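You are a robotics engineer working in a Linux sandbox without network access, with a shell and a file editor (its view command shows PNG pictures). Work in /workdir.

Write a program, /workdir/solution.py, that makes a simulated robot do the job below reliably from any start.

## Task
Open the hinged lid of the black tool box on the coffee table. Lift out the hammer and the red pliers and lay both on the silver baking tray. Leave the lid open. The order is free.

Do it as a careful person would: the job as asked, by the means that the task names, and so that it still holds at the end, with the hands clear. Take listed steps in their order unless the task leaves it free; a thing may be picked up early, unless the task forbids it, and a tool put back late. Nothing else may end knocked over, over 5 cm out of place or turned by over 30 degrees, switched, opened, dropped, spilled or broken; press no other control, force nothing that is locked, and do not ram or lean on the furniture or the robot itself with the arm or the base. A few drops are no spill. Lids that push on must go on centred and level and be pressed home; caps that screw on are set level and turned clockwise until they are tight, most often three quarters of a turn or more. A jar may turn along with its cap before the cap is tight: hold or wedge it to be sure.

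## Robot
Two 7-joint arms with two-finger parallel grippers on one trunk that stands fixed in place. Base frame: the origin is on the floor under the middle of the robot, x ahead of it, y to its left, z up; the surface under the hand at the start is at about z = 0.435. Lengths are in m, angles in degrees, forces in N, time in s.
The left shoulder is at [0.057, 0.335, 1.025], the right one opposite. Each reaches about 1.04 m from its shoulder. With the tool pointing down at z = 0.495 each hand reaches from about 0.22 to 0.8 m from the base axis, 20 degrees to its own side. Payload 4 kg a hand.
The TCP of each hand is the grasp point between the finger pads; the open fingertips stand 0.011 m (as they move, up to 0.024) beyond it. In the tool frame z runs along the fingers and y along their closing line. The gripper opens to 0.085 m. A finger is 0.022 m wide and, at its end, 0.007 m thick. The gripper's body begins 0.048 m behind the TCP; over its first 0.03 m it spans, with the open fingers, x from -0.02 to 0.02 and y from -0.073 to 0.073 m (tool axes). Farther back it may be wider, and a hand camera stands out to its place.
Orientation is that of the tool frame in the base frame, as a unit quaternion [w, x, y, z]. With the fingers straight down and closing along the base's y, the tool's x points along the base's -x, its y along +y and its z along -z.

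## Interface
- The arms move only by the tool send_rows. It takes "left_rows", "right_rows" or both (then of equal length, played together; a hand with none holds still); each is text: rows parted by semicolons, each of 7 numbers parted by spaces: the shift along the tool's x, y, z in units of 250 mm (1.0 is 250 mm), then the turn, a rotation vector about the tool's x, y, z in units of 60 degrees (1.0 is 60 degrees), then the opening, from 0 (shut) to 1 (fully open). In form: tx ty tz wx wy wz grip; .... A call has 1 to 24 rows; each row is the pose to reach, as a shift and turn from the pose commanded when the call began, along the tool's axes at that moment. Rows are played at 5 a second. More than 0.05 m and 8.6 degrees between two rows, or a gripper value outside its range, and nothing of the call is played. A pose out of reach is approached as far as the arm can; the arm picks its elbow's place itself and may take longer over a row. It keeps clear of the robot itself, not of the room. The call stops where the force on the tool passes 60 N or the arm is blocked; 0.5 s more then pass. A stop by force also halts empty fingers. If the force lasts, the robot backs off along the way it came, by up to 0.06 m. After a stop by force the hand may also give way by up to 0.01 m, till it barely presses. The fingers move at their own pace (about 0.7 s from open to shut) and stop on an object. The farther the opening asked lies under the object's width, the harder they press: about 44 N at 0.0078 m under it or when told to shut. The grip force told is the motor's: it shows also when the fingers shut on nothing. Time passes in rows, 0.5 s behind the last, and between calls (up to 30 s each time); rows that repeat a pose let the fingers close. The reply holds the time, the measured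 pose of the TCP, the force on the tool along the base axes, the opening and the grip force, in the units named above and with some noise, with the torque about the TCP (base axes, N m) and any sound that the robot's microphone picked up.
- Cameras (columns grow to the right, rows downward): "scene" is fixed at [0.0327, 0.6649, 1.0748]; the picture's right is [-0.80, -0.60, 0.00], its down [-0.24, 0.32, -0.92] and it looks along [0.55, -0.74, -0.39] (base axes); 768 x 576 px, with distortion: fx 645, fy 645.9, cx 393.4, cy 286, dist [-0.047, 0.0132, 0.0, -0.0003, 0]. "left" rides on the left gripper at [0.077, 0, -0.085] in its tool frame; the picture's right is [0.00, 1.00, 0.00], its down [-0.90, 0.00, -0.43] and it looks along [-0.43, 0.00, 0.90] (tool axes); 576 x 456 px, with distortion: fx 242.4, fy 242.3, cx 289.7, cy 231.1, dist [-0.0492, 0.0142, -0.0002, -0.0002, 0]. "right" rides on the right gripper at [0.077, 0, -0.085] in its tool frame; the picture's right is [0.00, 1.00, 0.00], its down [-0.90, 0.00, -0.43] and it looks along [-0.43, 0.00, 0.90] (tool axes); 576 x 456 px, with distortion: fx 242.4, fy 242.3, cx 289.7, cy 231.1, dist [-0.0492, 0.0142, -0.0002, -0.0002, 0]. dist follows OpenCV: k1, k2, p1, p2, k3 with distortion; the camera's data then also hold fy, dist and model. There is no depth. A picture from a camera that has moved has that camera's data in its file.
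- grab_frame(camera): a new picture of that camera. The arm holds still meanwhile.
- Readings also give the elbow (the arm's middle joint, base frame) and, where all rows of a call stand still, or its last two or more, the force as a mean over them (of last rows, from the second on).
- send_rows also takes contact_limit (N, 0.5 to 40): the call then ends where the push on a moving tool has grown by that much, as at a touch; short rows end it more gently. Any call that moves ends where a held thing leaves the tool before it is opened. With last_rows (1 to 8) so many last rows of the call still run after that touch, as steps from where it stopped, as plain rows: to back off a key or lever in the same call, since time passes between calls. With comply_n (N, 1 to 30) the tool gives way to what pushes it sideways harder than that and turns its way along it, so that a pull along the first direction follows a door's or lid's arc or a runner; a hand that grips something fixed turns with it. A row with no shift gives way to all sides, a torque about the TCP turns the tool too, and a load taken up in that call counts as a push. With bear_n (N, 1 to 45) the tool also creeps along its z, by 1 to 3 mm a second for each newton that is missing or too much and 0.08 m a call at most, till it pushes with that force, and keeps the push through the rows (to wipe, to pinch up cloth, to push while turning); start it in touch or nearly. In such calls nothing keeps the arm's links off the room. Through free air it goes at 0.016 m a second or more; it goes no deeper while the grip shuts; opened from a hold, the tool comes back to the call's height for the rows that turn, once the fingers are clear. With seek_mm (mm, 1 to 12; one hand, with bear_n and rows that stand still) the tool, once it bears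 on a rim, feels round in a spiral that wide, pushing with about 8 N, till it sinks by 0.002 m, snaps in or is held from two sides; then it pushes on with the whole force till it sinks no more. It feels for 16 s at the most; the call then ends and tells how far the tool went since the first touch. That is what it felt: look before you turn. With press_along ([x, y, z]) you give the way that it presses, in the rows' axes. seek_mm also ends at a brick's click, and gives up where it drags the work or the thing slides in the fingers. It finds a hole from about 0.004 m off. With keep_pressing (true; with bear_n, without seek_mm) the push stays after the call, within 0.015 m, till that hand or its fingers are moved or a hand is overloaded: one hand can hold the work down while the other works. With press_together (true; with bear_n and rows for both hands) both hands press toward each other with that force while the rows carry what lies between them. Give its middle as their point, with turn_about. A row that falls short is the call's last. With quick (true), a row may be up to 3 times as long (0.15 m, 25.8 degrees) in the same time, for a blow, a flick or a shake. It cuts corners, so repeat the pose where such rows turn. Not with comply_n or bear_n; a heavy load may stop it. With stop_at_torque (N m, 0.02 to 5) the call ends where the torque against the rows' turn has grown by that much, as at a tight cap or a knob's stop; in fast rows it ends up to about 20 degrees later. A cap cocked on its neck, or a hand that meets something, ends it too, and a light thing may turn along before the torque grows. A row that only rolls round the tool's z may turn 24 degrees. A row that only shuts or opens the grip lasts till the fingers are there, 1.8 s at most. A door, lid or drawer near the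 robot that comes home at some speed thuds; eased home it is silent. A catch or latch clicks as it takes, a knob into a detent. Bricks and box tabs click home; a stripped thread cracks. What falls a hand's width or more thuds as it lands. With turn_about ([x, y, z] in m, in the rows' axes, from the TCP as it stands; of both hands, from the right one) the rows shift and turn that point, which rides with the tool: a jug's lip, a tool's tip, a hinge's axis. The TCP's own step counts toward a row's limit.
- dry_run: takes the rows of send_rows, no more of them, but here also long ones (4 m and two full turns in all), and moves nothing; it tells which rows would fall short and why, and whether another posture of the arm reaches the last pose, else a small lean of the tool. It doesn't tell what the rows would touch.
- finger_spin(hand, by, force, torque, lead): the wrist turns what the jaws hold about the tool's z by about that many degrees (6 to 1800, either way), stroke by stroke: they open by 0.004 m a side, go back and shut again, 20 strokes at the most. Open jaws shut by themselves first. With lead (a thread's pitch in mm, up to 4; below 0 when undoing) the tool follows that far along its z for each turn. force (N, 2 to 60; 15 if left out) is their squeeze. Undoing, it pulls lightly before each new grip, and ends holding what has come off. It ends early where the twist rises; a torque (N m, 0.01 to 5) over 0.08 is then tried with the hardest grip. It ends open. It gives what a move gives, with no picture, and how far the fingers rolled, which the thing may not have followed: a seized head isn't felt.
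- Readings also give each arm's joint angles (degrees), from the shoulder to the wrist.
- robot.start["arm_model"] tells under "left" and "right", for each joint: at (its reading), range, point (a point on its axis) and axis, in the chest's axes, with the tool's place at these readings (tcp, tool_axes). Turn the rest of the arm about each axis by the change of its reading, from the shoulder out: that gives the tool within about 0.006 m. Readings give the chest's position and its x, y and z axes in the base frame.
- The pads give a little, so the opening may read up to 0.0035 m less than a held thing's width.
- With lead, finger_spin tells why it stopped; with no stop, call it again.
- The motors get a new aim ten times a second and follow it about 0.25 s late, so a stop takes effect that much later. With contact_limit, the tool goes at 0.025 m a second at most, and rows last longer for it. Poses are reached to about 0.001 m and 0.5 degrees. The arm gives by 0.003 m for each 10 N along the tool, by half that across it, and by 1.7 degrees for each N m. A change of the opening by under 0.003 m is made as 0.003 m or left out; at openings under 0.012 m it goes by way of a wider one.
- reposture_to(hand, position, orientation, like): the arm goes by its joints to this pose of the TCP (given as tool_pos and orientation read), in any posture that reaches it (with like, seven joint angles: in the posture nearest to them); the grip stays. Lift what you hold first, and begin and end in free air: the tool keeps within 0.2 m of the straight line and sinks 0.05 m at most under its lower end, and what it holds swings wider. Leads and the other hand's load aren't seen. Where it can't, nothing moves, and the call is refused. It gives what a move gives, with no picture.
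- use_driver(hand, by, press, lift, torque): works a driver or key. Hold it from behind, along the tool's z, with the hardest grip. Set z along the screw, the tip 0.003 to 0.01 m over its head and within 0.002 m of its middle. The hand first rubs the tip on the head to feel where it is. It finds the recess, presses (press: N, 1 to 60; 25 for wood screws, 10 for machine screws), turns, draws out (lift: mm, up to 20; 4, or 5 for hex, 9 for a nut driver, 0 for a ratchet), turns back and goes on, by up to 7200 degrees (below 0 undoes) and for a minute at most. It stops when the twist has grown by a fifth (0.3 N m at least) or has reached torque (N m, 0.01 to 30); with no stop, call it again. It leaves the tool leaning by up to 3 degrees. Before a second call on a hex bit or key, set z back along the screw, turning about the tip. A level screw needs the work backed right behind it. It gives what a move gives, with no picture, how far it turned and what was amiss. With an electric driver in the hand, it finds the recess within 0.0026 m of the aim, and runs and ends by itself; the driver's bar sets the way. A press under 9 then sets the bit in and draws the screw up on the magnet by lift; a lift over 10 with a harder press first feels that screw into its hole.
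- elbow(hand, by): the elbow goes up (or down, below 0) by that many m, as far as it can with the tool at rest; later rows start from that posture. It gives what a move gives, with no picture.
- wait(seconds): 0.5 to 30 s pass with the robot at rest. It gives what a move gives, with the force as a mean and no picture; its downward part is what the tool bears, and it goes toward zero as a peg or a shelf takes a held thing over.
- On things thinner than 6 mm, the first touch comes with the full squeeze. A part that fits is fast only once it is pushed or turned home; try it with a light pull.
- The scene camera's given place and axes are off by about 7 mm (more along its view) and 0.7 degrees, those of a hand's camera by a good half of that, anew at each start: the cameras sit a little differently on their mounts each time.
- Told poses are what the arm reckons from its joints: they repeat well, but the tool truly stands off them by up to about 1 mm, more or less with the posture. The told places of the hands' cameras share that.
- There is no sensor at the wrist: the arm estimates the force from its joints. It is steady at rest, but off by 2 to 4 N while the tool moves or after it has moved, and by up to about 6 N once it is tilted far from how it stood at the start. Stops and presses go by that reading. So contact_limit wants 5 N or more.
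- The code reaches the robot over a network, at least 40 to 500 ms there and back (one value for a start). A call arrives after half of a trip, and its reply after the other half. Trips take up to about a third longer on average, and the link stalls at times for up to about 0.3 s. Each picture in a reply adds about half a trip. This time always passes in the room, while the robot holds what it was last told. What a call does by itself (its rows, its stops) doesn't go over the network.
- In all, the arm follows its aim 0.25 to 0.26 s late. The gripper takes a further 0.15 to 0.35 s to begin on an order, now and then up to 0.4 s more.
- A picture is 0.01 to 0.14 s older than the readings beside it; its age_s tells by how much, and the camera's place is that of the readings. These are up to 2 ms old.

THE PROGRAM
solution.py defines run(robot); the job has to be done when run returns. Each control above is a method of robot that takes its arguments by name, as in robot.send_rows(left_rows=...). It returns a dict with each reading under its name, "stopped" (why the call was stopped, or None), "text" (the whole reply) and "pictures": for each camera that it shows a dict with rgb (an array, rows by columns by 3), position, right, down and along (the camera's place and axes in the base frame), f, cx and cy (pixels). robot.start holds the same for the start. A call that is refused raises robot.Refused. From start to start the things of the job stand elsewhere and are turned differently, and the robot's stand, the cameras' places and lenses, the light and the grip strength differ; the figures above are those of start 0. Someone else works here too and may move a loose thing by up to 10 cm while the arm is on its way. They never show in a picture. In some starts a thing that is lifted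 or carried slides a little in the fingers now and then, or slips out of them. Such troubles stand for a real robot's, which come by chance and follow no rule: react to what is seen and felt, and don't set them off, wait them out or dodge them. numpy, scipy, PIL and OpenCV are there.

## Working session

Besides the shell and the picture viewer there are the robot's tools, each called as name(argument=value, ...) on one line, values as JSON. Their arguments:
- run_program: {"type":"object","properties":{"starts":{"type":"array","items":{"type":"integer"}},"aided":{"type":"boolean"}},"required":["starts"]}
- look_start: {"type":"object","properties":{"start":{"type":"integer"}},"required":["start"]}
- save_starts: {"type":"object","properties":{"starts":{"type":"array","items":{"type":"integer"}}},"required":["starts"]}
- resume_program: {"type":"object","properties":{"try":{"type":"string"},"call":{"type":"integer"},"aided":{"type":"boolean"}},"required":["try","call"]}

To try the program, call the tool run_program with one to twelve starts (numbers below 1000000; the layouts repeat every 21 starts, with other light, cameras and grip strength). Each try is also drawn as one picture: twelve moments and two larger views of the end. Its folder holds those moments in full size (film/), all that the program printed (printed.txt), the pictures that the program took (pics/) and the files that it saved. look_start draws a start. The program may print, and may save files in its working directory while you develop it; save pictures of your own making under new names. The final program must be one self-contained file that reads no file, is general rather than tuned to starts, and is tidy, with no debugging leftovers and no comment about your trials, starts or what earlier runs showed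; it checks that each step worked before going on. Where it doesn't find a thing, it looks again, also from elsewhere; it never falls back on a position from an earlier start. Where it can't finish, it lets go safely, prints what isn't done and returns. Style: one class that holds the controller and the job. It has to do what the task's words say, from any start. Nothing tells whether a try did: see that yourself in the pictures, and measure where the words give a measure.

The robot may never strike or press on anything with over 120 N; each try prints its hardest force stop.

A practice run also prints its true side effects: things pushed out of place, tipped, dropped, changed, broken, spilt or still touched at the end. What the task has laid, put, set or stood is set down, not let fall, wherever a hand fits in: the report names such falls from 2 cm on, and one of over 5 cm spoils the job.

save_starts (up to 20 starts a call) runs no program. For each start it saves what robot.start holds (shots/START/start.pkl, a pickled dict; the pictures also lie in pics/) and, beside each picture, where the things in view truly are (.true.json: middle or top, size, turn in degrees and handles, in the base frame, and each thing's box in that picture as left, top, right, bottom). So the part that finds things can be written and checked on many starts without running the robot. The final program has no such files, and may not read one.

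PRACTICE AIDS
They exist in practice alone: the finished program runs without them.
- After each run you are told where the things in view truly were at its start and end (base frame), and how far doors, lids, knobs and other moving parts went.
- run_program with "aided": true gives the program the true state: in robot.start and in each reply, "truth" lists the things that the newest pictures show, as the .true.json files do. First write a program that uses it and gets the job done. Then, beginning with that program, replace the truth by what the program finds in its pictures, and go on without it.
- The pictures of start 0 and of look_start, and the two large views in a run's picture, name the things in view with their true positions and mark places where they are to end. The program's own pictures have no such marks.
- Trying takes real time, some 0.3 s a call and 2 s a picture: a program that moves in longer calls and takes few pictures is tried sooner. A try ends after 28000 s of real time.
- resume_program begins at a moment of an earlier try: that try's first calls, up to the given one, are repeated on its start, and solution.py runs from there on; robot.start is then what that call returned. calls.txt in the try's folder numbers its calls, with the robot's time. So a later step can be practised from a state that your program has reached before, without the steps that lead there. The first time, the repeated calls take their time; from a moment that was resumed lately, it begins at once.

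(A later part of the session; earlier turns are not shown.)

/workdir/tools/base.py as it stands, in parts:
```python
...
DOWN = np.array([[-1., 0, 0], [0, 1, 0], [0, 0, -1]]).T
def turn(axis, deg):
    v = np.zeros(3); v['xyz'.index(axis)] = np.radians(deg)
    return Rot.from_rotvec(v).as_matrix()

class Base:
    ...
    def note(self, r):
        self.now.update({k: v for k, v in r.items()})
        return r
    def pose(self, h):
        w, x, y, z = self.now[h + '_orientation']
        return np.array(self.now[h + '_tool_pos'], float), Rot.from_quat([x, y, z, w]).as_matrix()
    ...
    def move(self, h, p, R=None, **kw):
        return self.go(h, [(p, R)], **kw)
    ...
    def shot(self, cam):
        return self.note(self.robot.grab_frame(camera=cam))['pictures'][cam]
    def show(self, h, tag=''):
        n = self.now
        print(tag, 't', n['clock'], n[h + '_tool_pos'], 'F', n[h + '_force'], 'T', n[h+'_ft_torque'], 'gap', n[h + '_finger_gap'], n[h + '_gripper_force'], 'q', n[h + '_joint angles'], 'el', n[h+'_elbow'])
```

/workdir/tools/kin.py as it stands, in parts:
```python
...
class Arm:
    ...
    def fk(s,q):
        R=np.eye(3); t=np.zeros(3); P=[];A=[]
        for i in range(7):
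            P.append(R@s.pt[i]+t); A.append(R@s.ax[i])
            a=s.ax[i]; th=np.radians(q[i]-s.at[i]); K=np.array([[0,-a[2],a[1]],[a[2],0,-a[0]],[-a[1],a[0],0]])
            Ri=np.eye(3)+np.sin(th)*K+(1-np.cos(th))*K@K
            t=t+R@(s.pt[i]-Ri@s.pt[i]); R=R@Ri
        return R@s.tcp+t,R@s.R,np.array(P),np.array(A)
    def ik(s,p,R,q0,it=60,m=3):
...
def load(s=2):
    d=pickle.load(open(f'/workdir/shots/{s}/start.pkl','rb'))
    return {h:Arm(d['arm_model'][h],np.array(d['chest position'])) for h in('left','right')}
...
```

run_program(starts=[0,1,4,7,13,10], aided=true)

```text
start 0: the program ran to its end; ended at 46 s after 29 calls; force stops 0; side effects: none; picture: runs/006_start0/film.png
truly, at the start (base frame, m): tool box lid middle [0.406, 0.061, 0.602], turned to -0.0 degrees (shut 0.0, open 105.0); baking tray middle [0.59, -0.287, 0.444], turned -3.0 degrees
truly, at the end (base frame, m): tool box lid middle [0.404, -0.115, 0.652], turned to 105.0 degrees (shut 0.0, open 105.0); hammer middle [0.404, 0.034, 0.455], turned 180.0 degrees; baking tray middle [0.59, -0.287, 0.444], turned -3.0 degrees; pliers middle [0.403, 0.127, 0.447], turned 180.0 degrees; tool box middle [0.404, 0.059, 0.496], turned 180.0 degrees
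truly, parts that move: tool box lid turns from 0 (shut) to 105 (open) degrees: -0 at the start, -0 to 105 on the way, 105 at the end
VIEW [0.3454, 0.0609, 0.7593] [('tool box lid', [0.406, 0.061, 0.602]), ('baking tray', [0.59, -0.287, 0.444]), ('tool box', [0.406, 0.06, 0.496])]
DRY every row is in reach
shut t 21.5 [0.3761, 0.0598, 0.6421] F [0.7, 1.4, -0.2] T [-0.42, -0.24, -0.19] gap 0.022 43.2 q [79.5, 62.7, 21.5, 107.7, 59.2, 5.6, 50.5] el [0.1338, 0.0381, 1.216]
CATCH 44.2 [(np.float64(0.1), -1.7), (np.float64(0.2), -5.4), (np.float64(0.5), -7.2), (np.float64(0.7), -12.9), (np.float64(5.1), -7.8)]
a=35 t 29.9 [0.3758, -0.0024, 0.6868] F [2.0, 4.3, -3.7] T [-0.29, 0.17, 0.05] gap 0.022 44.3 q [80.7, 80.8, 50.1, 140.9, 25.3, -81.4, 70.7] el [0.1349, 0.0787, 1.0881]
a=70 t 33.0 [0.3749, -0.0853, 0.6887] F [4.0, 4.6, -1.7] T [-0.19, -0.22, 0.36] gap 0.022 43.4 q [15.0, 96.8, 17.3, 134.5, 57.4, -117.1, 128.9] el [0.465, -0.227, 0.973]
a=100 t 36.1 [0.3743, -0.1452, 0.6518] F [4.4, 4.9, -3.9] T [0.43, -0.45, -0.06] gap 0.022 43.8 q [-15.4, 113.6, 7.6, 102.4, 88.8, -110.6, 122.1] el [0.43, -0.4371, 0.8559]
TRUE {'name': 'tool box lid', 'centre': [0.404, -0.115, 0.652], 'handles': [[0.404, -0.108, 0.764]], 'moves': 'turns', 'axis': [1.0, 0.0, 0.0], 'pivot': [0.404, -0.047, 0.559], 'now': 105.0, 'shut_open': [0.0, 105.0]}
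TRUE {'name': 'hammer', 'centre': [0.404, 0.034, 0.455], 'size': [0.31, 0.106, 0.031], 'yaw': 180.0, 'tilt': 0, 'foot_top_z': [0.439, 0.47], 'handles': [[0.474, 0.034, 0.452]]}
TRUE {'name': 'baking tray', 'centre': [0.59, -0.287, 0.444], 'size': [0.39, 0.27, 0.018], 'yaw': -3.0, 'tilt': 0, 'foot_top_z': [0.435, 0.453]}
TRUE {'name': 'pliers', 'centre': [0.403, 0.127, 0.447], 'size': [0.173, 0.04, 0.016], 'yaw': 180.0, 'tilt': 1, 'foot_top_z': [0.437, 0.456], 'handles': [[0.444, 0.119, 0.446]]}
TRUE {'name': 'tool box', 'centre': [0.404, 0.059, 0.496], 'size': [0.4, 0.208, 0.123], 'yaw': 180.0, 'tilt': 0, 'foot_top_z': [0.435, 0.558]}

start 1: the program ran to its end; ended at 57 s after 35 calls; force stops 0; side effects: none; picture: runs/006_start1/film.png
truly, at the start (base frame, m): tool box lid middle [0.572, 0.111, 0.602], turned to -0.0 degrees (shut 0.0, open 105.0); baking tray middle [0.384, -0.149, 0.444], turned -2.0 degrees
truly, at the end (base frame, m): tool box lid middle [0.571, -0.066, 0.652], turned to 105.0 degrees (shut 0.0, open 105.0); hammer middle [0.572, 0.084, 0.455], turned 180.0 degrees; baking tray middle [0.384, -0.149, 0.444], turned -2.0 degrees; pliers middle [0.571, 0.176, 0.447], turned 180.0 degrees; tool box middle [0.572, 0.109, 0.496], turned 180.0 degrees
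truly, parts that move: tool box lid turns from 0 (shut) to 105 (open) degrees: -0 at the start, -0 to 105 on the way, 105 at the end
VIEW [0.5126, 0.1109, 0.761] [('tool box lid', [0.572, 0.111, 0.602]), ('baking tray', [0.384, -0.149, 0.444]), ('tool box', [0.572, 0.11, 0.496])]
DRY every row is in reach
shut t 23.9 [0.5424, 0.1099, 0.6424] F [-1.8, -2.1, 2.4] T [-0.52, 0.24, -0.04] gap 0.022 34.5 q [52.7, 67.7, 2.4, 78.5, 45.1, 24.9, 87.9] el [0.3009, -0.024, 1.1839]
CATCH 34.7 [(np.float64(0.0), -1.4), (np.float64(0.2), -4.3), (np.float64(0.1), -8.4), (np.float64(0.4), -8.9), (np.float64(0.4), -8.8), (np.float64(0.7), -13.1), (np.float64(0.9), -13.9), (np.float64(1.6), -16.1), (np.float64(1.8), -18.2), (np.float64(3.1), -15.2), (np.float64(11.4), -7.1)]
a=35 t 39.5 [0.5429, 0.0459, 0.6879] F [3.9, 0.0, -6.8] T [0.01, -0.08, 0.08] gap 0.022 34.7 q [49.0, 63.8, 25.2, 111.5, 37.1, -45.6, 87.4] el [0.3131, -0.048, 1.208]
a=70 t 42.6 [0.5425, -0.0348, 0.6893] F [1.3, 2.9, -2.8] T [0.14, 0.58, 0.75] gap 0.022 34.9 q [21.0, 82.4, 19.2, 111.5, 47.8, -94.5, 95.8] el [0.4521, -0.1861, 1.0779]
a=100 t 45.8 [0.5417, -0.0958, 0.6519] F [-0.2, 4.4, -2.9] T [0.36, 0.73, 0.54] gap 0.022 34.3 q [-5.7, 105.5, 1.4, 84.2, 71.7, -103.7, 94.7] el [0.463, -0.376, 0.9121]
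TRUE {'name': 'tool box lid', 'centre': [0.571, -0.066, 0.652], 'handles': [[0.572, -0.058, 0.764]], 'moves': 'turns', 'axis': [1.0, 0.0, 0.0], 'pivot': [0.572, 0.003, 0.559], 'now': 105.0, 'shut_open': [0.0, 105.0]}
TRUE {'name': 'hammer', 'centre': [0.572, 0.084, 0.455], 'size': [0.31, 0.106, 0.031], 'yaw': 180.0, 'tilt': 0, 'foot_top_z': [0.439, 0.47], 'handles': [[0.642, 0.083, 0.452]]}
TRUE {'name': 'baking tray', 'centre': [0.384, -0.149, 0.444], 'size': [0.39, 0.27, 0.018], 'yaw': -2.0, 'tilt': 0, 'foot_top_z': [0.435, 0.453]}
TRUE {'name': 'pliers', 'centre': [0.571, 0.176, 0.447], 'size': [0.173, 0.04, 0.016], 'yaw': 180.0, 'tilt': 1, 'foot_top_z': [0.437, 0.456], 'handles': [[0.612, 0.169, 0.446]]}
TRUE {'name': 'tool box', 'centre': [0.572, 0.109, 0.496], 'size': [0.4, 0.208, 0.123], 'yaw': 180.0, 'tilt': 0, 'foot_top_z': [0.435, 0.558]}

start 4: the program ran to its end; ended at 48 s after 38 calls; force stops 0; side effects: tool box was pushed out of place; picture: runs/006_start4/film.png
truly, at the start (base frame, m): tool box lid middle [0.694, 0.061, 0.602], turned to -0.0 degrees (shut 0.0, open 105.0); baking tray middle [0.611, -0.248, 0.444], turned -167.0 degrees
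truly, at the end (base frame, m): tool box lid middle [0.671, 0.013, 0.602], turned to -0.0 degrees (shut 0.0, open 105.0); baking tray middle [0.61, -0.254, 0.444], turned -169.0 degrees; tool box middle [0.671, 0.012, 0.496], turned -177.0 degrees
truly, parts that move: tool box lid turns from 0 (shut) to 105 (open) degrees: -0 at the start, -0 to 0.1 on the way, -0 at the end
VIEW [0.6326, 0.0618, 0.7601] [('tool box lid', [0.694, 0.061, 0.602]), ('baking tray', [0.611, -0.248, 0.444]), ('tool box', [0.694, 0.06, 0.496])]
DRY every row is in reach
shut t 19.7 [0.6637, 0.0596, 0.6414] F [-2.1, -2.6, 1.1] T [0.31, -0.13, 0.07] gap 0.0219 37.9 q [36.0, 72.7, -7.8, 65.1, 49.1, 30.6, 102.4] el [0.3881, -0.099, 1.151]
CATCH 37.3 [(np.float64(0.1), -2.0), (np.float64(0.4), -4.8), (np.float64(0.4), -7.6), (np.float64(0.4), -8.2), (np.float64(0.9), -10.4), (np.float64(0.9), -10.5), (np.float64(1.0), -11.2), (np.float64(1.1), -11.2), (np.float64(1.3), -11.4), (np.float64(1.4), -11.4), (np.float64(1.7), -12.4), (np.float64(1.9), -12.7), (np.float64(2.0), -13.1), (np.float64(1.9), -14.4)]
stopped: stopped in row 11 (right hand): the arm was blocked; the commanded pose is now the measured one
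a=35 t 35.7 [0.6423, -0.0083, 0.6476] F [2.9, 1.3, -14.0] T [0.09, -0.24, 0.06] gap 0.0197 37.9 q [15.7, 68.4, -4.9, 93.0, 53.4, -23.8, 99.1] el [0.4379, -0.2289, 1.18]
stopped: stopped in row 3 (right hand): the held thing left the tool; the commanded pose is now the measured one
a=70 t 36.9 [0.6441, -0.0195, 0.6551] F [1.4, 0.0, 0.4] T [-0.1, -0.15, 0.06] gap 0.0 22.0 q [9.0, 70.8, -7.4, 94.2, 57.0, -32.8, 99.7] el [0.453, -0.273, 1.1639]
a=100 t 39.8 [0.6445, -0.1115, 0.635] F [0.4, 0.9, -1.2] T [0.06, -0.31, -0.08] gap 0.0 22.1 q [-16.6, 109.5, -15.4, 59.0, 89.9, -84.0, 74.7] el [0.4389, -0.4489, 0.8859]
TRUE {'name': 'tool box lid', 'centre': [0.671, 0.013, 0.602], 'handles': [[0.666, 0.118, 0.565]], 'moves': 'turns', 'axis': [1.0, 0.04, 0.0], 'pivot': [0.675, -0.094, 0.559], 'now': -0.0, 'shut_open': [0.0, 105.0]}
TRUE {'name': 'baking tray', 'centre': [0.61, -0.254, 0.444], 'size': [0.39, 0.27, 0.018], 'yaw': -169.0, 'tilt': 0, 'foot_top_z': [0.435, 0.453]}
TRUE {'name': 'tool box', 'centre': [0.671, 0.012, 0.496], 'size': [0.4, 0.208, 0.123], 'yaw': -177.0, 'tilt': 0, 'foot_top_z': [0.435, 0.558]}

start 7: the program ran to its end; ended at 55 s after 38 calls; force stops 0; side effects: none; picture: runs/006_start7/film.png
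truly, at the start (base frame, m): tool box lid middle [0.57, 0.166, 0.602], turned to -0.0 degrees (shut 0.0, open 105.0); baking tray middle [0.497, -0.185, 0.444], turned -72.0 degrees
truly, at the end (base frame, m): tool box lid middle [0.57, -0.013, 0.652], turned to 105.0 degrees (shut 0.0, open 105.0); hammer middle [0.571, 0.137, 0.455], turned 180.0 degrees; baking tray middle [0.497, -0.185, 0.444], turned -72.0 degrees; pliers middle [0.57, 0.229, 0.447], turned 180.0 degrees; tool box middle [0.571, 0.162, 0.496], turned 180.0 degrees
truly, parts that move: tool box lid turns from 0 (shut) to 105 (open) degrees: -0 at the start, -0 to 105 on the way, 105 at the end
VIEW [0.5124, 0.1663, 0.7603] [('tool box lid', [0.57, 0.166, 0.602]), ('baking tray', [0.497, -0.185, 0.444]), ('tool box', [0.57, 0.165, 0.496])]
DRY every row is in reach
shut t 21.6 [0.5395, 0.1657, 0.6429] F [-1.6, -1.6, -1.3] T [-0.17, -0.16, 0.09] gap 0.0218 21.8 q [58.4, 71.3, 7.2, 67.8, 29.4, 30.0, 98.7] el [0.274, 0.007, 1.1591]
CATCH 21.8 [(np.float64(0.0), -3.6), (np.float64(0.3), -7.8), (np.float64(0.5), -9.0), (np.float64(0.7), -9.7), (np.float64(0.8), -10.7), (np.float64(0.9), -13.8), (np.float64(6.8), -10.2), (np.float64(7.9), -10.7), (np.float64(8.9), -11.3), (np.float64(9.9), -11.8), (np.float64(11.5), -11.4), (np.float64(12.5), -10.9), (np.float64(13.4), -11.5), (np.float64(14.6), -11.4)]
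a=35 t 38.7 [0.5392, 0.1003, 0.6874] F [-4.2, 0.5, -12.0] T [0.16, -0.51, 0.05] gap 0.0218 21.5 q [46.9, 62.5, 13.7, 105.9, 28.9, -34.6, 96.2] el [0.3189, -0.0612, 1.2179]
a=70 t 41.7 [0.5387, 0.0188, 0.689] F [-8.1, 0.7, -9.5] T [0.36, -0.42, -0.3] gap 0.0218 21.9 q [20.6, 81.1, 8.6, 110.0, 44.8, -86.1, 100.6] el [0.4508, -0.189, 1.0889]
a=100 t 44.8 [0.5392, -0.0418, 0.6528] F [-5.6, 0.5, -2.8] T [0.57, 0.16, -0.45] gap 0.0218 22.2 q [0.3, 105.9, -1.9, 84.5, 66.5, -102.2, 96.3] el [0.4652, -0.333, 0.9099]
TRUE {'name': 'tool box lid', 'centre': [0.57, -0.013, 0.652], 'handles': [[0.57, -0.005, 0.764]], 'moves': 'turns', 'axis': [1.0, 0.0, 0.0], 'pivot': [0.57, 0.056, 0.559], 'now': 105.0, 'shut_open': [0.0, 105.0]}
TRUE {'name': 'hammer', 'centre': [0.571, 0.137, 0.455], 'size': [0.31, 0.106, 0.031], 'yaw': 180.0, 'tilt': 0, 'foot_top_z': [0.439, 0.47], 'handles': [[0.64, 0.136, 0.452]]}
TRUE {'name': 'baking tray', 'centre': [0.497, -0.185, 0.444], 'size': [0.39, 0.27, 0.018], 'yaw': -72.0, 'tilt': 0, 'foot_top_z': [0.435, 0.453]}
TRUE {'name': 'pliers', 'centre': [0.57, 0.229, 0.447], 'size': [0.173, 0.04, 0.016], 'yaw': 180.0, 'tilt': 1, 'foot_top_z': [0.437, 0.456], 'handles': [[0.61, 0.222, 0.446]]}
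TRUE {'name': 'tool box', 'centre': [0.571, 0.162, 0.496], 'size': [0.4, 0.208, 0.123], 'yaw': 180.0, 'tilt': 0, 'foot_top_z': [0.435, 0.558]}

start 13: the program ran to its end; ended at 51 s after 38 calls; force stops 0; side effects: tool box was pushed out of place; picture: runs/006_start13/film.png
truly, at the start (base frame, m): tool box lid middle [0.718, 0.161, 0.602], turned to -0.0 degrees (shut 0.0, open 105.0); baking tray middle [0.617, -0.183, 0.444], turned 177.0 degrees
truly, at the end (base frame, m): tool box lid middle [0.699, 0.081, 0.606], turned to 2.3 degrees (shut 0.0, open 105.0); baking tray middle [0.617, -0.183, 0.444], turned 177.0 degrees; tool box middle [0.699, 0.081, 0.496], turned -178.0 degrees
truly, parts that move: tool box lid turns from 0 (shut) to 105 (open) degrees: -0 at the start, -0 to 39.4 on the way, 2.3 at the end
VIEW [0.6567, 0.1613, 0.7598] [('tool box lid', [0.718, 0.161, 0.602]), ('baking tray', [0.617, -0.183, 0.444]), ('tool box', [0.718, 0.16, 0.496])]
DRY every row is in reach
shut t 20.9 [0.688, 0.1597, 0.6428] F [1.0, -3.7, 0.1] T [0.02, 0.28, -0.01] gap 0.0221 37.7 q [40.7, 85.2, -16.2, 32.6, 43.5, 49.9, 115.3] el [0.3819, -0.0611, 1.0611]
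CATCH 38.0 [(np.float64(0.0), -3.3), (np.float64(0.1), -4.2), (np.float64(0.3), -6.0), (np.float64(0.3), -5.8), (np.float64(0.4), -6.7), (np.float64(0.5), -7.8), (np.float64(0.6), -8.0), (np.float64(0.6), -6.9), (np.float64(1.2), -7.4), (np.float64(0.8), -8.4), (np.float64(0.6), -8.3), (np.float64(0.9), -8.7), (np.float64(1.0), -8.8), (np.float64(1.3), -9.8)]
stopped: stopped in row 11 (right hand): the arm was blocked; the commanded pose is now the measured one
a=35 t 35.4 [0.6696, 0.0929, 0.645] F [0.1, -3.0, -7.6] T [0.57, -0.29, 0.23] gap 0.0199 37.5 q [18.0, 74.3, -17.4, 77.9, 48.8, -8.8, 103.4] el [0.4473, -0.2099, 1.1409]
a=70 t 38.2 [0.6702, 0.0368, 0.6565] F [2.1, -0.9, -5.8] T [0.01, -0.16, -0.15] gap 0.014 37.6 q [-6.4, 90.7, -30.1, 79.1, 76.6, -39.3, 95.3] el [0.477, -0.3829, 1.0229]
stopped: stopped in row 11 (right hand): the arm was blocked; the commanded pose is now the measured one
a=100 t 41.6 [0.6725, -0.0143, 0.6734] F [-2.4, -1.5, -9.4] T [-0.09, 0.12, 0.06] gap 0.0132 37.5 q [-12.4, 107.2, -30.1, 61.1, 93.6, -68.9, 73.9] el [0.4517, -0.4229, 0.904]
TRUE {'name': 'tool box lid', 'centre': [0.699, 0.081, 0.606], 'handles': [[0.695, 0.188, 0.574]], 'moves': 'turns', 'axis': [1.0, 0.04, 0.0], 'pivot': [0.703, -0.024, 0.559], 'now': 2.3, 'shut_open': [0.0, 105.0]}
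TRUE {'name': 'baking tray', 'centre': [0.617, -0.183, 0.444], 'size': [0.39, 0.27, 0.018], 'yaw': 177.0, 'tilt': 0, 'foot_top_z': [0.435, 0.453]}
TRUE {'name': 'tool box', 'centre': [0.699, 0.081, 0.496], 'size': [0.4, 0.208, 0.123], 'yaw': -178.0, 'tilt': 0, 'foot_top_z': [0.435, 0.558]}

start 10: the program ran to its end; ended at 42 s after 31 calls; force stops 0; side effects: none; picture: runs/006_start10/film.png
truly, at the start (base frame, m): tool box lid middle [0.433, 0.061, 0.602], turned to -0.0 degrees (shut 0.0, open 105.0); baking tray middle [0.421, -0.227, 0.444], turned -1.0 degrees
truly, at the end (base frame, m): tool box lid middle [0.432, -0.115, 0.652], turned to 105.0 degrees (shut 0.0, open 105.0); hammer middle [0.433, 0.034, 0.455], turned 180.0 degrees; baking tray middle [0.421, -0.227, 0.444], turned -1.0 degrees; pliers middle [0.433, 0.127, 0.447], turned 180.0 degrees; tool box middle [0.434, 0.059, 0.496], turned 180.0 degrees
truly, parts that move: tool box lid turns from 0 (shut) to 105 (open) degrees: -0 at the start, -0 to 105 on the way, 105 at the end
VIEW [0.3724, 0.0611, 0.7594] [('tool box lid', [0.433, 0.061, 0.602]), ('baking tray', [0.421, -0.227, 0.444]), ('tool box', [0.433, 0.06, 0.496])]
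DRY every row is in reach
shut t 19.0 [0.4028, 0.0604, 0.6422] F [0.0, -2.8, 0.4] T [-0.3, 0.05, 0.06] gap 0.0221 29.9 q [75.3, 62.8, 20.4, 105.3, 54.3, 6.1, 58.8] el [0.161, 0.0309, 1.2149]
CATCH 30.1 [(np.float64(0.0), -1.9), (np.float64(0.3), -5.6), (np.float64(0.3), -5.7), (np.float64(0.9), -8.8), (np.float64(0.9), -10.3), (np.float64(1.1), -16.1), (np.float64(8.4), -6.7)]
a=35 t 27.6 [0.4046, -0.0039, 0.6878] F [3.7, 0.6, -3.1] T [0.02, 0.04, 0.03] gap 0.0221 29.8 q [73.2, 76.2, 46.6, 137.4, 28.2, -77.3, 76.6] el [0.1861, 0.0599, 1.1211]
a=70 t 30.4 [0.4025, -0.0861, 0.6889] F [-0.1, 0.2, -0.6] T [-0.31, 0.25, -0.08] gap 0.0221 29.8 q [18.4, 94.2, 21.4, 131.5, 54.5, -117.2, 119.5] el [0.4599, -0.2029, 0.9911]
a=100 t 33.5 [0.402, -0.1467, 0.6505] F [-1.0, 2.8, -2.2] T [-0.39, 0.19, -0.06] gap 0.0221 30.0 q [-12.1, 111.9, 8.9, 99.5, 84.8, -113.2, 116.4] el [0.4399, -0.4169, 0.8671]
TRUE {'name': 'tool box lid', 'centre': [0.432, -0.115, 0.652], 'handles': [[0.432, -0.108, 0.764]], 'moves': 'turns', 'axis': [1.0, -0.01, 0.0], 'pivot': [0.433, -0.047, 0.559], 'now': 105.0, 'shut_open': [0.0, 105.0]}
TRUE {'name': 'hammer', 'centre': [0.433, 0.034, 0.455], 'size': [0.31, 0.106, 0.031], 'yaw': 180.0, 'tilt': 0, 'foot_top_z': [0.439, 0.47], 'handles': [[0.503, 0.034, 0.452]]}
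TRUE {'name': 'baking tray', 'centre': [0.421, -0.227, 0.444], 'size': [0.39, 0.27, 0.018], 'yaw': -1.0, 'tilt': 0, 'foot_top_z': [0.435, 0.453]}
TRUE {'name': 'pliers', 'centre': [0.433, 0.127, 0.447], 'size': [0.173, 0.04, 0.016], 'yaw': 180.0, 'tilt': 1, 'foot_top_z': [0.437, 0.456], 'handles': [[0.474, 0.119, 0.446]]}
TRUE {'name': 'tool box', 'centre': [0.434, 0.059, 0.496], 'size': [0.4, 0.208, 0.123], 'yaw': 180.0, 'tilt': 0, 'foot_top_z': [0.435, 0.558]}
```

```bash
cd /workdir; cat > tools/e5.py <<'E'
def run(robot):
    b = Base(robot)
    lid = [t for t in robot.start['truth'] if 'lid' in t['name']][0]
    c = np.array(lid['centre']); piv=np.array(lid['pivot'])
    b.move('left',[0.45,0.5,0.95],DOWN)
    h='right'
    R0=turn('y',-25)@DOWN
    p0=np.array([c[0]-0.0,c[1],0.642])
    b.move(h, p0+[0,0,0.05], R0, grip=0.6)
    b.move(h, p0, R0, step=0.01)
    b.move(h, p0, R0, grip=0); b.show(h,'shut')
    p00,R00=b.pose(h)
    for i in range(10):
        p,R=b.pose(h)
        r=b.move(h,p+[0,0,0.0025],R); p,R=b.pose(h)
        b.shot('scene'); T={t['name']:t for t in b.now['truth']}
        print(i,((p-p00)*1000).round(1),np.degrees(Rot.from_matrix(R@R00.T).as_rotvec()).round(1),r[h+'_force'],r[h+'_ft_torque'],r[h+'_finger_gap'],'lid',T['tool box lid']['now'],T['tool box lid']['centre'],T.get('tool box',{}).get('centre'),T.get('tool box',{}).get('tilt'), r['text'].split('\n')[-1] if 'sound' in r['text'] or 'click' in r['text'] else '')
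        if set(r)-set(robot.start)-{'truth'}: print('   ',{k:r[k] for k in set(r)-set(robot.start) if 'allow' not in k})
E
cat tools/base.py tools/e5.py > solution.py
```

```text
(no output)
```

run_program(starts=[13,4], aided=true)

```text
start 13: the program ran to its end; ended at 18 s after 24 calls; force stops 0; side effects: tool box lid is still touched; picture: runs/007_start13/film.png
truly, at the start (base frame, m): tool box lid middle [0.718, 0.161, 0.602], turned to -0.0 degrees (shut 0.0, open 105.0); baking tray middle [0.617, -0.183, 0.444], turned 177.0 degrees
truly, at the end (base frame, m): tool box lid middle [0.71, 0.157, 0.602], turned to 0.0 degrees (shut 0.0, open 105.0); baking tray middle [0.617, -0.183, 0.444], turned 177.0 degrees; tool box middle [0.71, 0.156, 0.496], turned 180.0 degrees
truly, parts that move: tool box lid turns from 0 (shut) to 105 (open) degrees: -0 at the start, -0 to -0 on the way, 0 at the end
shut t 8.0 [0.7178, 0.1596, 0.6414] F [1.2, -4.5, 2.3] T [-0.08, 0.43, -0.46] gap 0.0221 37.7 q [40.5, 91.9, -20.1, 16.5, 42.6, 56.8, 124.2] el [0.384, -0.061, 1.0132]
0 [0. 0. 0.] [0. 0. 0.] [4.0, -3.4, -3.3] [0.5, 0.45, 0.26] 0.0221 lid 0.0 [0.718, 0.161, 0.602] [0.718, 0.16, 0.496] 0 
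    {}
1 [0. 0. 0.] [0. 0. 0.] [5.4, -1.6, -6.2] [0.25, 0.22, -0.29] 0.0221 lid 0.0 [0.718, 0.161, 0.602] [0.718, 0.16, 0.496] 0 
    {}
2 [-0.6  0.   0. ] [0. 0. 0.] [6.6, -0.9, -6.2] [0.33, 0.24, -0.35] 0.0221 lid 0.0 [0.717, 0.161, 0.602] [0.717, 0.16, 0.496] 0 
    {}
3 [-0.9 -0.1  0.1] [-0.1  0.2  0.1] [6.3, -1.3, -6.1] [0.37, 0.33, -0.09] 0.0221 lid 0.0 [0.717, 0.16, 0.602] [0.717, 0.159, 0.496] 0 
    {}
4 [-2.5 -0.7  0.1] [-0.1  0.4  0.1] [5.8, -1.7, -4.8] [0.42, 0.69, 0.14] 0.0221 lid 0.0 [0.715, 0.16, 0.602] [0.715, 0.159, 0.497] 0 
    {}
5 [-2.7 -0.8  0.1] [-0.1  0.5  0.1] [5.9, -1.3, -6.0] [0.57, 0.53, 0.17] 0.0221 lid 0.0 [0.715, 0.16, 0.602] [0.715, 0.159, 0.496] 0 
    {}
6 [-4.  -1.5  0.1] [-0.1  0.7 -0. ] [6.3, -0.8, -4.6] [0.45, 0.78, 0.09] 0.0221 lid 0.0 [0.714, 0.159, 0.602] [0.714, 0.158, 0.496] 0 
    {}
7 [-5.  -2.1  0. ] [-0.2  0.8  0.1] [5.9, -0.6, -6.9] [0.82, 0.21, -0.07] 0.0221 lid 0.0 [0.713, 0.159, 0.602] [0.713, 0.158, 0.496] 0 
    {}
8 [-6.  -2.6  0.2] [-0.4  0.9  0. ] [5.0, -0.8, -6.4] [0.69, 0.22, -0.08] 0.0221 lid 0.0 [0.712, 0.158, 0.602] [0.712, 0.157, 0.496] 0 
    {}
9 [-7.4 -3.2  0.4] [-0.4  1.1  0. ] [4.5, -0.1, -8.0] [0.76, 0.0, -0.1] 0.0221 lid 0.0 [0.71, 0.157, 0.602] [0.71, 0.156, 0.496] 0 
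    {}

start 4: the program ran to its end; ended at 20 s after 24 calls; force stops 0; side effects: tool box lid is still touched; picture: runs/007_start4/film.png
truly, at the start (base frame, m): tool box lid middle [0.694, 0.061, 0.602], turned to -0.0 degrees (shut 0.0, open 105.0); baking tray middle [0.611, -0.248, 0.444], turned -167.0 degrees
truly, at the end (base frame, m): tool box lid middle [0.686, 0.057, 0.602], turned to 0.0 degrees (shut 0.0, open 105.0); baking tray middle [0.611, -0.248, 0.444], turned -167.0 degrees; tool box middle [0.686, 0.056, 0.497], turned 180.0 degrees
truly, parts that move: tool box lid turns from 0 (shut) to 105 (open) degrees: -0 at the start, -0 to -0 on the way, 0 at the end
shut t 8.3 [0.694, 0.0593, 0.6422] F [-1.2, -1.2, 1.5] T [-0.02, 0.17, 0.2] gap 0.0219 37.7 q [31.9, 75.8, -14.3, 57.6, 51.3, 35.9, 107.1] el [0.4089, -0.12, 1.1289]
0 [0.  0.1 0. ] [0. 0. 0.] [-0.9, -0.9, -2.4] [0.0, -0.05, 0.19] 0.0219 lid -0.0 [0.694, 0.061, 0.602] [0.694, 0.06, 0.496] 0 
    {}
1 [0.  0.  0.1] [0.  0.2 0. ] [0.4, 0.2, -8.7] [-0.16, 0.36, 0.1] 0.0219 lid 0.0 [0.694, 0.061, 0.602] [0.694, 0.06, 0.496] 0 
    {}
2 [0.1 0.  0.2] [ 0.   0.4 -0. ] [2.3, 2.0, -10.9] [-0.01, -0.07, -0.22] 0.0219 lid 0.0 [0.694, 0.061, 0.602] [0.694, 0.06, 0.496] 0 
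    {}
3 [-1.2 -0.6  0.2] [-0.1  0.5 -0.1] [2.4, 1.8, -10.8] [0.05, -0.01, 0.0] 0.0219 lid 0.0 [0.693, 0.06, 0.602] [0.693, 0.059, 0.497] 0 
    {}
4 [-2.3 -1.3  0.1] [-0.1  0.7 -0.2] [3.0, 1.6, -10.7] [-0.08, 0.34, 0.0] 0.0219 lid 0.0 [0.692, 0.059, 0.602] [0.692, 0.058, 0.497] 0 
    {}
5 [-3.1 -1.6  0.1] [-0.2  0.8 -0.3] [4.8, 1.4, -11.2] [0.08, 0.11, -0.41] 0.0219 lid 0.0 [0.691, 0.059, 0.602] [0.691, 0.058, 0.497] 0 
    {}
6 [-4.  -2.1  0.2] [-0.3  0.9 -0.2] [3.9, 1.1, -10.6] [0.01, 0.41, -0.1] 0.0219 lid 0.0 [0.69, 0.058, 0.602] [0.69, 0.057, 0.497] 0 
    {}
7 [-5.8 -2.9  0.4] [-0.4  1.3 -0.2] [3.2, 1.4, -11.0] [0.1, 0.15, -0.43] 0.0219 lid 0.0 [0.688, 0.058, 0.602] [0.688, 0.057, 0.496] 0 
    {}
8 [-6.8 -3.3  0.5] [-0.4  1.5  0. ] [3.2, 1.1, -11.5] [0.18, 0.1, -0.22] 0.0219 lid 0.0 [0.687, 0.057, 0.602] [0.687, 0.056, 0.497] 0 
    {}
9 [-7.7 -3.6  0.4] [-0.5  1.5  0.1] [3.9, 1.6, -10.0] [-0.04, 0.48, -0.31] 0.0219 lid 0.0 [0.686, 0.057, 0.602] [0.686, 0.056, 0.497] 0 
    {}
```

```bash
cd /workdir/tools; cat >> kin.py <<'E'
def torques(a,q,F=np.zeros(3)):
    p,R,P,A=a.fk(q)
    S,E,W=P[1],P[3],P[5]
    up=(E-S)/0.4208; fo=(W-E)/0.3145; z=R[:,2]
    ms=[(1,1.164,S+0.1*up),(2,1.164,S+0.328*up),(3,0.93,E+0.0755*fo),(4,0.678,E+0.272*fo),(5,0.678,W+0.0455*z),(6,0.5,W+0.136*z),(6,1.1,W+0.225*z)]
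    out=[]
    for j in range(7):
        t=np.cross(p-P[j],F)
        for k,m,c in ms:
            if k>=j: t=t+np.cross(c-P[j],[0,0,-9.81*m])
        out.append(t@A[j])
    return np.array(out)
E
cat > k2.py <<'E'
from kin import *
A=load(); a=A['right']
for q,F in [([31.9,75.8,-14.3,57.6,51.3,35.9,107.1],(4,2.5,-12.5)),([40.5,91.9,-20.1,16.5,42.6,56.8,124.2],(5,3,-9)),([40.7,85.2,-16.2,32.6,43.5,49.9,115.3],(0,0,-9)),([52.7,67.7,2.4,78.5,45.1,24.9,87.9],(0,0,-20)),([39.7,66.4,-10.7,82.1,56.7,28.3,87.1],(0,0,-20))]:
    print(torques(a,q).round(1),torques(a,q,np.array(F)).round(1))
print(torques(A['left'],[13.6,72.4,-34.2,72.4,47.9,52.5,119.4],np.array([0,0,-21])).round(1))
rng=np.random.default_rng(0)
for box in [(0.57,0.166),(0.694,0.061),(0.718,0.161),(0.77,0.1)]:
  for h in ('left','right'):
    a=A[h]
    for phi in (0,25,50):
        p0=np.array([box[0]-0.045,box[1],0.642]); R0=turn('y',-phi)@DOWN
        res=[]
        for k in range(25):
            q,e=a.ik(p0,R0,a.at+(k>0)*rng.normal(0,35,7))
            if e<1e-3:
                t0=torques(a,q); t1=torques(a,q,np.array([0,0,-1.]))-t0
                lim=np.array([39,39,39,39,9,9,9])
                cap=np.min((lim-np.sign(t1)*t0)/np.maximum(1e-6,abs(t1)))
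                res.append((round(cap,1),q.round(0)))
        if res: print(box,h,phi,'first',res[0][0],'best',max(res,key=lambda r:r[0]))
E
python3 k2.py
```

```text
[ 0.  28.3  1.7  7.9 -0.8  0.4 -0. ] [ 0.  35.8  1.8  9.7 -1.2 -0.2 -0. ]
[ 0.  31.1  0.5  9.5 -1.   0.8 -0. ] [-0.5 36.2  0.5 10.8 -1.3 -0.1 -0. ]
[ 0.  30.3  1.   9.1 -1.   0.6 -0. ] [ 0.  37.5  0.7 12.4 -1.8  1.1 -0. ]
[ 0.  25.5 -0.9  6.2 -0.6 -0.1  0. ] [ 0.  38.4 -2.9 11.3 -1.7 -0.2  0. ]
[ 0.  24.9  1.4  5.8 -0.6 -0.1  0. ] [ 0.  37.5  1.4 10.5 -1.5 -0.2  0. ]
[ 0.  36.5  8.2  8.2 -0.2 -0.7  0. ]
(0.57, 0.166) left 0 first 37.8 best (np.float64(47.0), array([-17.,  88., -72.,  94.,  89.,  72., 103.]))
(0.57, 0.166) left 25 first 46.1 best (np.float64(57.3), array([-20., 106., -82., 117., 133.,  94.,  83.]))
(0.57, 0.166) left 50 first 32.7 best (np.float64(42.5), array([ -8., 100., -52., 127., 160., 101.,  46.]))
(0.57, 0.166) right 0 first 15.8 best (np.float64(17.0), array([-117.,  -92., -101.,   42.,  -83.,   81.,  159.]))
(0.57, 0.166) right 25 first 18.2 best (np.float64(20.9), array([-110.,  -75., -144.,   69.,  -26.,   29.,  138.]))
(0.57, 0.166) right 50 first 27.4 best (np.float64(37.2), array([ 99., 101.,  74.,  79., -69.,  27., 142.]))
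(0.694, 0.061) left 0 first 19.1 best (np.float64(21.0), array([  3.,  93., -78.,  54.,  85.,  78., 123.]))
(0.694, 0.061) left 25 first 22.0 best (np.float64(28.8), array([ -4., 105., -91.,  85., 130.,  85.,  98.]))
(0.694, 0.061) left 50 first 24.2 best (np.float64(47.9), array([ 75.,  93.,  60., 101.,  24., -27.,  73.]))
(0.694, 0.061) right 0 first 13.6 best (np.float64(14.3), array([-135.,  -98.,  -76.,   29., -106.,   90.,  163.]))
(0.694, 0.061) right 25 first 16.8 best (np.float64(18.6), array([ 52.,  73.,  25.,  69., -13.,  23., 144.]))
(0.694, 0.061) right 50 first 31.3 best (np.float64(31.3), array([77., 88., 52., 84., 52., -4., 48.]))
(0.718, 0.161) left 0 first 20.3 best (np.float64(21.8), array([ -6.,  86., -63.,  58.,  72.,  69., 132.]))
(0.718, 0.161) left 25 first 23.2 best (np.float64(30.9), array([-16.,  94., -75.,  89., 120.,  70.,  97.]))
(0.718, 0.161) left 50 first 30.4 best (np.float64(47.0), array([ 64.,  94.,  60., 107.,  17., -41.,  87.]))
(0.718, 0.161) right 25 first 11.5 best (np.float64(12.5), array([-125.,  -87., -135.,   37.,  -34.,   46.,  144.]))
(0.718, 0.161) right 50 first 14.7 best (np.float64(21.0), array([ 76.,  95.,  63.,  60., -38.,  21., 129.]))
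(0.77, 0.1) left 0 first 14.1 best (np.float64(14.6), array([  7.,  96., -87.,  30.,  91.,  83., 142.]))
(0.77, 0.1) left 25 first 17.9 best (np.float64(22.3), array([ -6.,  99., -84.,  72., 121.,  72., 107.]))
(0.77, 0.1) left 50 first 20.1 best (np.float64(34.7), array([ 63.,  92.,  60.,  93.,  26., -27.,  78.]))
(0.77, 0.1) right 25 first 11.4 best (np.float64(12.5), array([-131.,  -87., -132.,   38.,  -42.,   45.,  154.]))
(0.77, 0.1) right 50 first 15.3 best (np.float64(21.5), array([ 71.,  96.,  66.,  63., -64.,  17., 156.]))
```

```bash
cd /workdir; cat > tools/e6.py <<'E'
def run(robot):
    b = Base(robot)
    lid = [t for t in robot.start['truth'] if 'lid' in t['name']][0]
    c = np.array(lid['centre']); piv=np.array(lid['pivot'])
    b.move('right',[0.4,-0.4,0.9],DOWN)
    h='left'
    R0=turn('y',-25)@DOWN
    p0=np.array([c[0]-0.035,c[1],0.642])
    b.move(h, p0+[0,0,0.05], R0, grip=0.6)
    def ang():
        b.shot('left'); T={t['name']:t for t in b.now['truth']}; return T['tool box lid']['now'],T['tool box']['centre']
    for rep,top in enumerate((3,15,0)):
        b.move(h, p0, R0, step=0.01, contact_limit=8)
        p,R=b.pose(h)
        b.move(h, p, R0, grip=0); b.show(h,'shut')
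        p00,R00=b.pose(h); log=[]
        for i in range(16):
            p,R=b.pose(h)
            r=b.move(h,p+[0,0,0.0012],R); p,R=b.pose(h)
            log.append((round(float(p[2]-p00[2])*1000,1),r[h+'_force'][2]))
            ex={k:r[k] for k in set(r)-set(robot.start) if 'allow' not in k and k!='truth'}
            if ex: print(ex)
            if p[2]-p00[2]>0.006: break
        print(log,ang())
        if top==0: break
        if top>5: b.move(h,piv+turn('x',top)@(p00-piv),turn('x',top)@R00,step=0.005,ang=2)
        p,R=b.pose(h); print('held',ang())
        r=b.move(h,p,R,grip=0.6); print([l for l in r['text'].split('\n') if 'left' not in l and 'right' not in l and 'chest' not in l], ang()); b.note(robot.wait(seconds=2)); print('released',ang())
        b.move(h, p0+[0,0,0.05], R0)
E
cat tools/base.py tools/e6.py > solution.py
```

```text
(no output)
```

run_program(starts=[13,4], aided=true)

```text
start 13: the program ran to its end; ended at 67 s after 65 calls; force stops 0; side effects: tool box lid is still touched; picture: runs/008_start13/film.png
truly, at the start (base frame, m): tool box lid middle [0.718, 0.161, 0.602], turned to -0.0 degrees (shut 0.0, open 105.0); baking tray middle [0.617, -0.183, 0.444], turned 177.0 degrees
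truly, at the end (base frame, m): tool box lid middle [0.719, 0.165, 0.611], turned to 5.2 degrees (shut 0.0, open 105.0); baking tray middle [0.617, -0.183, 0.444], turned 177.0 degrees; tool box middle [0.719, 0.168, 0.497], turned -180.0 degrees
truly, parts that move: tool box lid turns from 0 (shut) to 105 (open) degrees: -0 at the start, -0 to 20.2 on the way, 5.2 at the end
shut t 10.1 [0.6822, 0.16, 0.6414] F [-2.0, 1.9, 2.0] T [-0.5, -0.05, 0.07] gap 0.0221 37.8 q [31.1, 66.2, 20.2, 89.5, -71.9, 8.0, -136.2] el [0.3932, 0.1361, 1.1932]
[(0.0, -0.6), (0.0, -2.1), (0.1, -5.9), (0.4, -9.0), (0.2, -10.2), (0.4, -14.8), (0.7, -12.5), (0.4, -16.5), (0.5, -18.1), (0.9, -19.8), (1.1, -18.8), (0.9, -18.3), (1.0, -20.3), (1.2, -18.9), (13.6, -9.5)] (8.6, [0.719, 0.17, 0.496])
held (7.9, [0.719, 0.17, 0.496])
['clock: 24.7'] (2.3, [0.719, 0.17, 0.496])
released (2.3, [0.719, 0.17, 0.496])
shut t 33.4 [0.6834, 0.1674, 0.6447] F [-4.1, 7.5, 9.6] T [-0.09, -0.03, 0.12] gap 0.0221 37.9 q [32.3, 66.3, 22.8, 89.7, -72.0, 9.4, -136.9] el [0.39, 0.1278, 1.1918]
[(0.1, 5.4), (0.3, 3.2), (0.4, 1.6), (0.4, 1.5), (0.6, -3.1), (0.8, -2.9), (1.0, -6.2), (1.4, -7.0), (1.7, -8.2), (2.3, -10.6), (2.9, -9.0), (3.7, -11.0), (7.4, -11.8)] (5.7, [0.717, 0.167, 0.497])
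held (20.2, [0.721, 0.175, 0.496])
['clock: 48.6'] (2.3, [0.721, 0.175, 0.496])
released (2.3, [0.721, 0.175, 0.496])
shut t 56.9 [0.6839, 0.1667, 0.6447] F [-0.8, 6.9, 6.1] T [-0.13, 0.02, -0.11] gap 0.0221 37.9 q [32.8, 66.5, 23.5, 89.7, -74.0, 9.6, -136.0] el [0.388, 0.1251, 1.1901]
[(0.1, 4.9), (0.2, 2.4), (0.3, 1.2), (0.4, -1.2), (0.8, -2.1), (1.0, -2.9), (1.1, -5.9), (1.1, -6.7), (1.5, -9.8), (2.1, -6.5), (5.1, -10.5), (5.5, -12.7), (6.3, -13.0)] (5.2, [0.719, 0.168, 0.497])

start 4: the program ran to its end; ended at 81 s after 72 calls; force stops 0; side effects: tool box lid is still touched; picture: runs/008_start4/film.png
truly, at the start (base frame, m): tool box lid middle [0.694, 0.061, 0.602], turned to -0.0 degrees (shut 0.0, open 105.0); baking tray middle [0.611, -0.248, 0.444], turned -167.0 degrees
truly, at the end (base frame, m): tool box lid middle [0.691, 0.063, 0.608], turned to 0.1 degrees (shut 0.0, open 105.0); baking tray middle [0.611, -0.248, 0.444], turned -167.0 degrees; tool box middle [0.691, 0.062, 0.502], turned 180.0 degrees
truly, parts that move: tool box lid turns from 0 (shut) to 105 (open) degrees: -0 at the start, -0 to 0.1 on the way, 0.1 at the end
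shut t 10.2 [0.6587, 0.06, 0.6423] F [-0.4, 0.2, 0.7] T [-0.29, 0.14, -0.02] gap 0.0219 37.9 q [49.3, 70.7, 34.7, 85.1, -66.0, 17.8, -160.1] el [0.3253, 0.0318, 1.1611]
[(0.0, -1.5), (0.1, -3.6), (0.1, -5.5), (-0.1, -7.9), (0.2, -8.9), (0.4, -14.6), (0.4, -16.4), (0.4, -17.8), (0.5, -19.6), (0.5, -20.2), (0.6, -21.5), (0.7, -20.5), (0.7, -21.0), (0.9, -19.7), (1.0, -18.5), (1.0, -20.4)] (0.1, [0.69, 0.067, 0.497])
held (0.1, [0.69, 0.067, 0.497])
['clock: 27.5'] (-0.0, [0.693, 0.066, 0.496])
released (-0.0, [0.693, 0.066, 0.496])
shut t 36.9 [0.659, 0.0661, 0.6422] F [0.1, 5.0, 1.2] T [0.07, -0.2, -0.29] gap 0.0219 37.6 q [48.9, 70.5, 34.5, 85.6, -66.4, 17.2, -159.3] el [0.3262, 0.034, 1.162]
[(0.0, 0.4), (0.0, -2.0), (0.0, -2.6), (0.0, -5.6), (0.1, -9.3), (0.3, -11.0), (0.3, -14.7), (0.4, -17.0), (0.7, -20.4), (0.7, -20.9), (0.7, -21.3), (0.8, -20.9), (0.7, -20.4), (0.7, -18.7), (0.9, -21.1), (1.0, -19.6)] (0.1, [0.688, 0.068, 0.497])
held (0.1, [0.692, 0.048, 0.534])
['clock: 56.4'] (-0.0, [0.693, 0.052, 0.496])
released (-0.0, [0.693, 0.052, 0.496])
shut t 66.6 [0.659, 0.0539, 0.6447] F [0.1, -4.5, 0.5] T [-0.11, -0.2, -0.39] gap 0.0219 38.2 q [66.5, 96.8, 83.8, 85.6, -106.7, 60.6, -156.6] el [0.237, -0.0479, 0.969]
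[(0.1, -1.2), (0.1, -3.0), (0.2, -4.2), (0.3, -5.6), (0.2, -5.9), (0.2, -8.4), (0.3, -10.3), (0.3, -11.7), (0.4, -18.3), (0.7, -21.1), (0.7, -22.0), (1.2, -23.2), (2.3, -24.1), (3.6, -23.6), (5.7, -23.2), (6.8, -22.9)] (0.1, [0.691, 0.063, 0.502])
```

```bash
cd /workdir; cat > tools/e7.py <<'E'
def run(robot):
    b = Base(robot)
    lid = [t for t in robot.start['truth'] if 'lid' in t['name']][0]
    c = np.array(lid['centre']); piv=np.array(lid['pivot'])
    b.move('right',[0.4,-0.4,0.9],DOWN)
    h='left'
    # views along the front from the near end, and of the near end
    R=turn('y',-40)@DOWN
    b.move(h,[c[0]-0.25,c[1]+0.16,0.75],R,grip=1); 
    b.move(h,[c[0]-0.25,c[1]+0.15,0.57],R); b.show(h); b.shot(h)
    b.move(h,[c[0]-0.25,c[1]+0.15,0.75],R)
    R=turn('x',-40)@DOWN@turn('z',90)
    print(R.round(2))
    b.move(h,[c[0],c[1]+0.2,0.72],R); b.show(h)
    b.move(h,[c[0]-0.05,c[1]+0.15,0.56],R); b.show(h); b.shot(h)
    b.move(h,[c[0]-0.11,c[1]+0.135,0.55],R); b.show(h); b.shot(h)
    b.move(h,[c[0],c[1]+0.135,0.55],R); b.show(h); b.shot(h)
E
cat tools/base.py tools/e7.py > solution.py
python3 - <<'E'
from PIL import Image
import numpy as np
def g(f,box,s):
    im=Image.open(f).convert('RGB').crop(box); im=im.resize((im.width*s,im.height*s),Image.BICUBIC)
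    return Image.fromarray((255*(np.array(im)/255)**0.55).astype('uint8'))
a=g('runs/004_start2/pics/038_scene.png',(200,330,540,540),4)
b=g('runs/003_start2/pics/012_left.png',(180,0,460,400),2)
W=Image.new('RGB',(a.width+b.width,max(a.height,b.height))); W.paste(a,(0,0)); W.paste(b,(a.width,0)); W.save('out/a.jpg',quality=90)
E
```

```text
(no output)
```

run_program(starts=[15], aided=true)

```text
start 15: the program ran to its end; ended at 17 s after 12 calls; force stops 0; side effects: none; picture: runs/009_start15/film.png
truly, at the start (base frame, m): tool box lid middle [0.706, 0.161, 0.602], turned to -0.0 degrees (shut 0.0, open 105.0); baking tray middle [0.662, -0.143, 0.444], turned -173.0 degrees
truly, at the end (base frame, m): tool box lid middle [0.706, 0.161, 0.602], turned to -0.0 degrees (shut 0.0, open 105.0); baking tray middle [0.662, -0.143, 0.444], turned -173.0 degrees; tool box middle [0.706, 0.16, 0.496], turned 180.0 degrees
truly, parts that move: tool box lid turns from 0 (shut) to 105 (open) degrees: -0 at the start, -0 to -0 on the way, -0 at the end
 t 6.8 [0.469, 0.3191, 0.7541] F [0.9, -0.9, 1.1] T [0.12, 0.32, 0.08] gap 0.0853 0.0 q [-43.6, 95.7, -86.3, 145.0, 130.5, 98.4, 82.0] el [0.3559, 0.627, 0.9899]
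[[-0.    1.    0.  ]
 [ 0.77  0.   -0.64]
 [-0.64 -0.   -0.77]]
 t 12.4 [0.7052, 0.3612, 0.7206] F [1.0, -0.8, -1.3] T [-0.07, 0.14, -0.24] gap 0.0853 0.1 q [-21.6, 78.3, -6.8, 41.1, 148.9, -77.7, 120.8] el [0.4409, 0.487, 1.1111]
 t 14.2 [0.6574, 0.3109, 0.5598] F [1.0, -0.8, -1.2] T [-0.15, 0.21, -0.18] gap 0.0853 0.1 q [-20.4, 88.8, -9.2, 51.4, 146.4, -59.0, 131.7] el [0.4519, 0.4819, 1.0339]
 t 15.2 [0.5963, 0.2954, 0.5506] F [1.8, 0.8, -0.4] T [-0.09, 0.3, -0.27] gap 0.0853 0.0 q [-23.2, 84.9, -11.6, 69.2, 144.0, -47.2, 140.4] el [0.443, 0.5, 1.0639]
 t 16.6 [0.7042, 0.2951, 0.547] F [1.3, 0.2, -0.9] T [-0.13, 0.17, -0.18] gap 0.0853 0.1 q [-15.7, 97.2, -5.9, 30.1, 145.2, -69.7, 123.2] el [0.46, 0.4481, 0.973]
```

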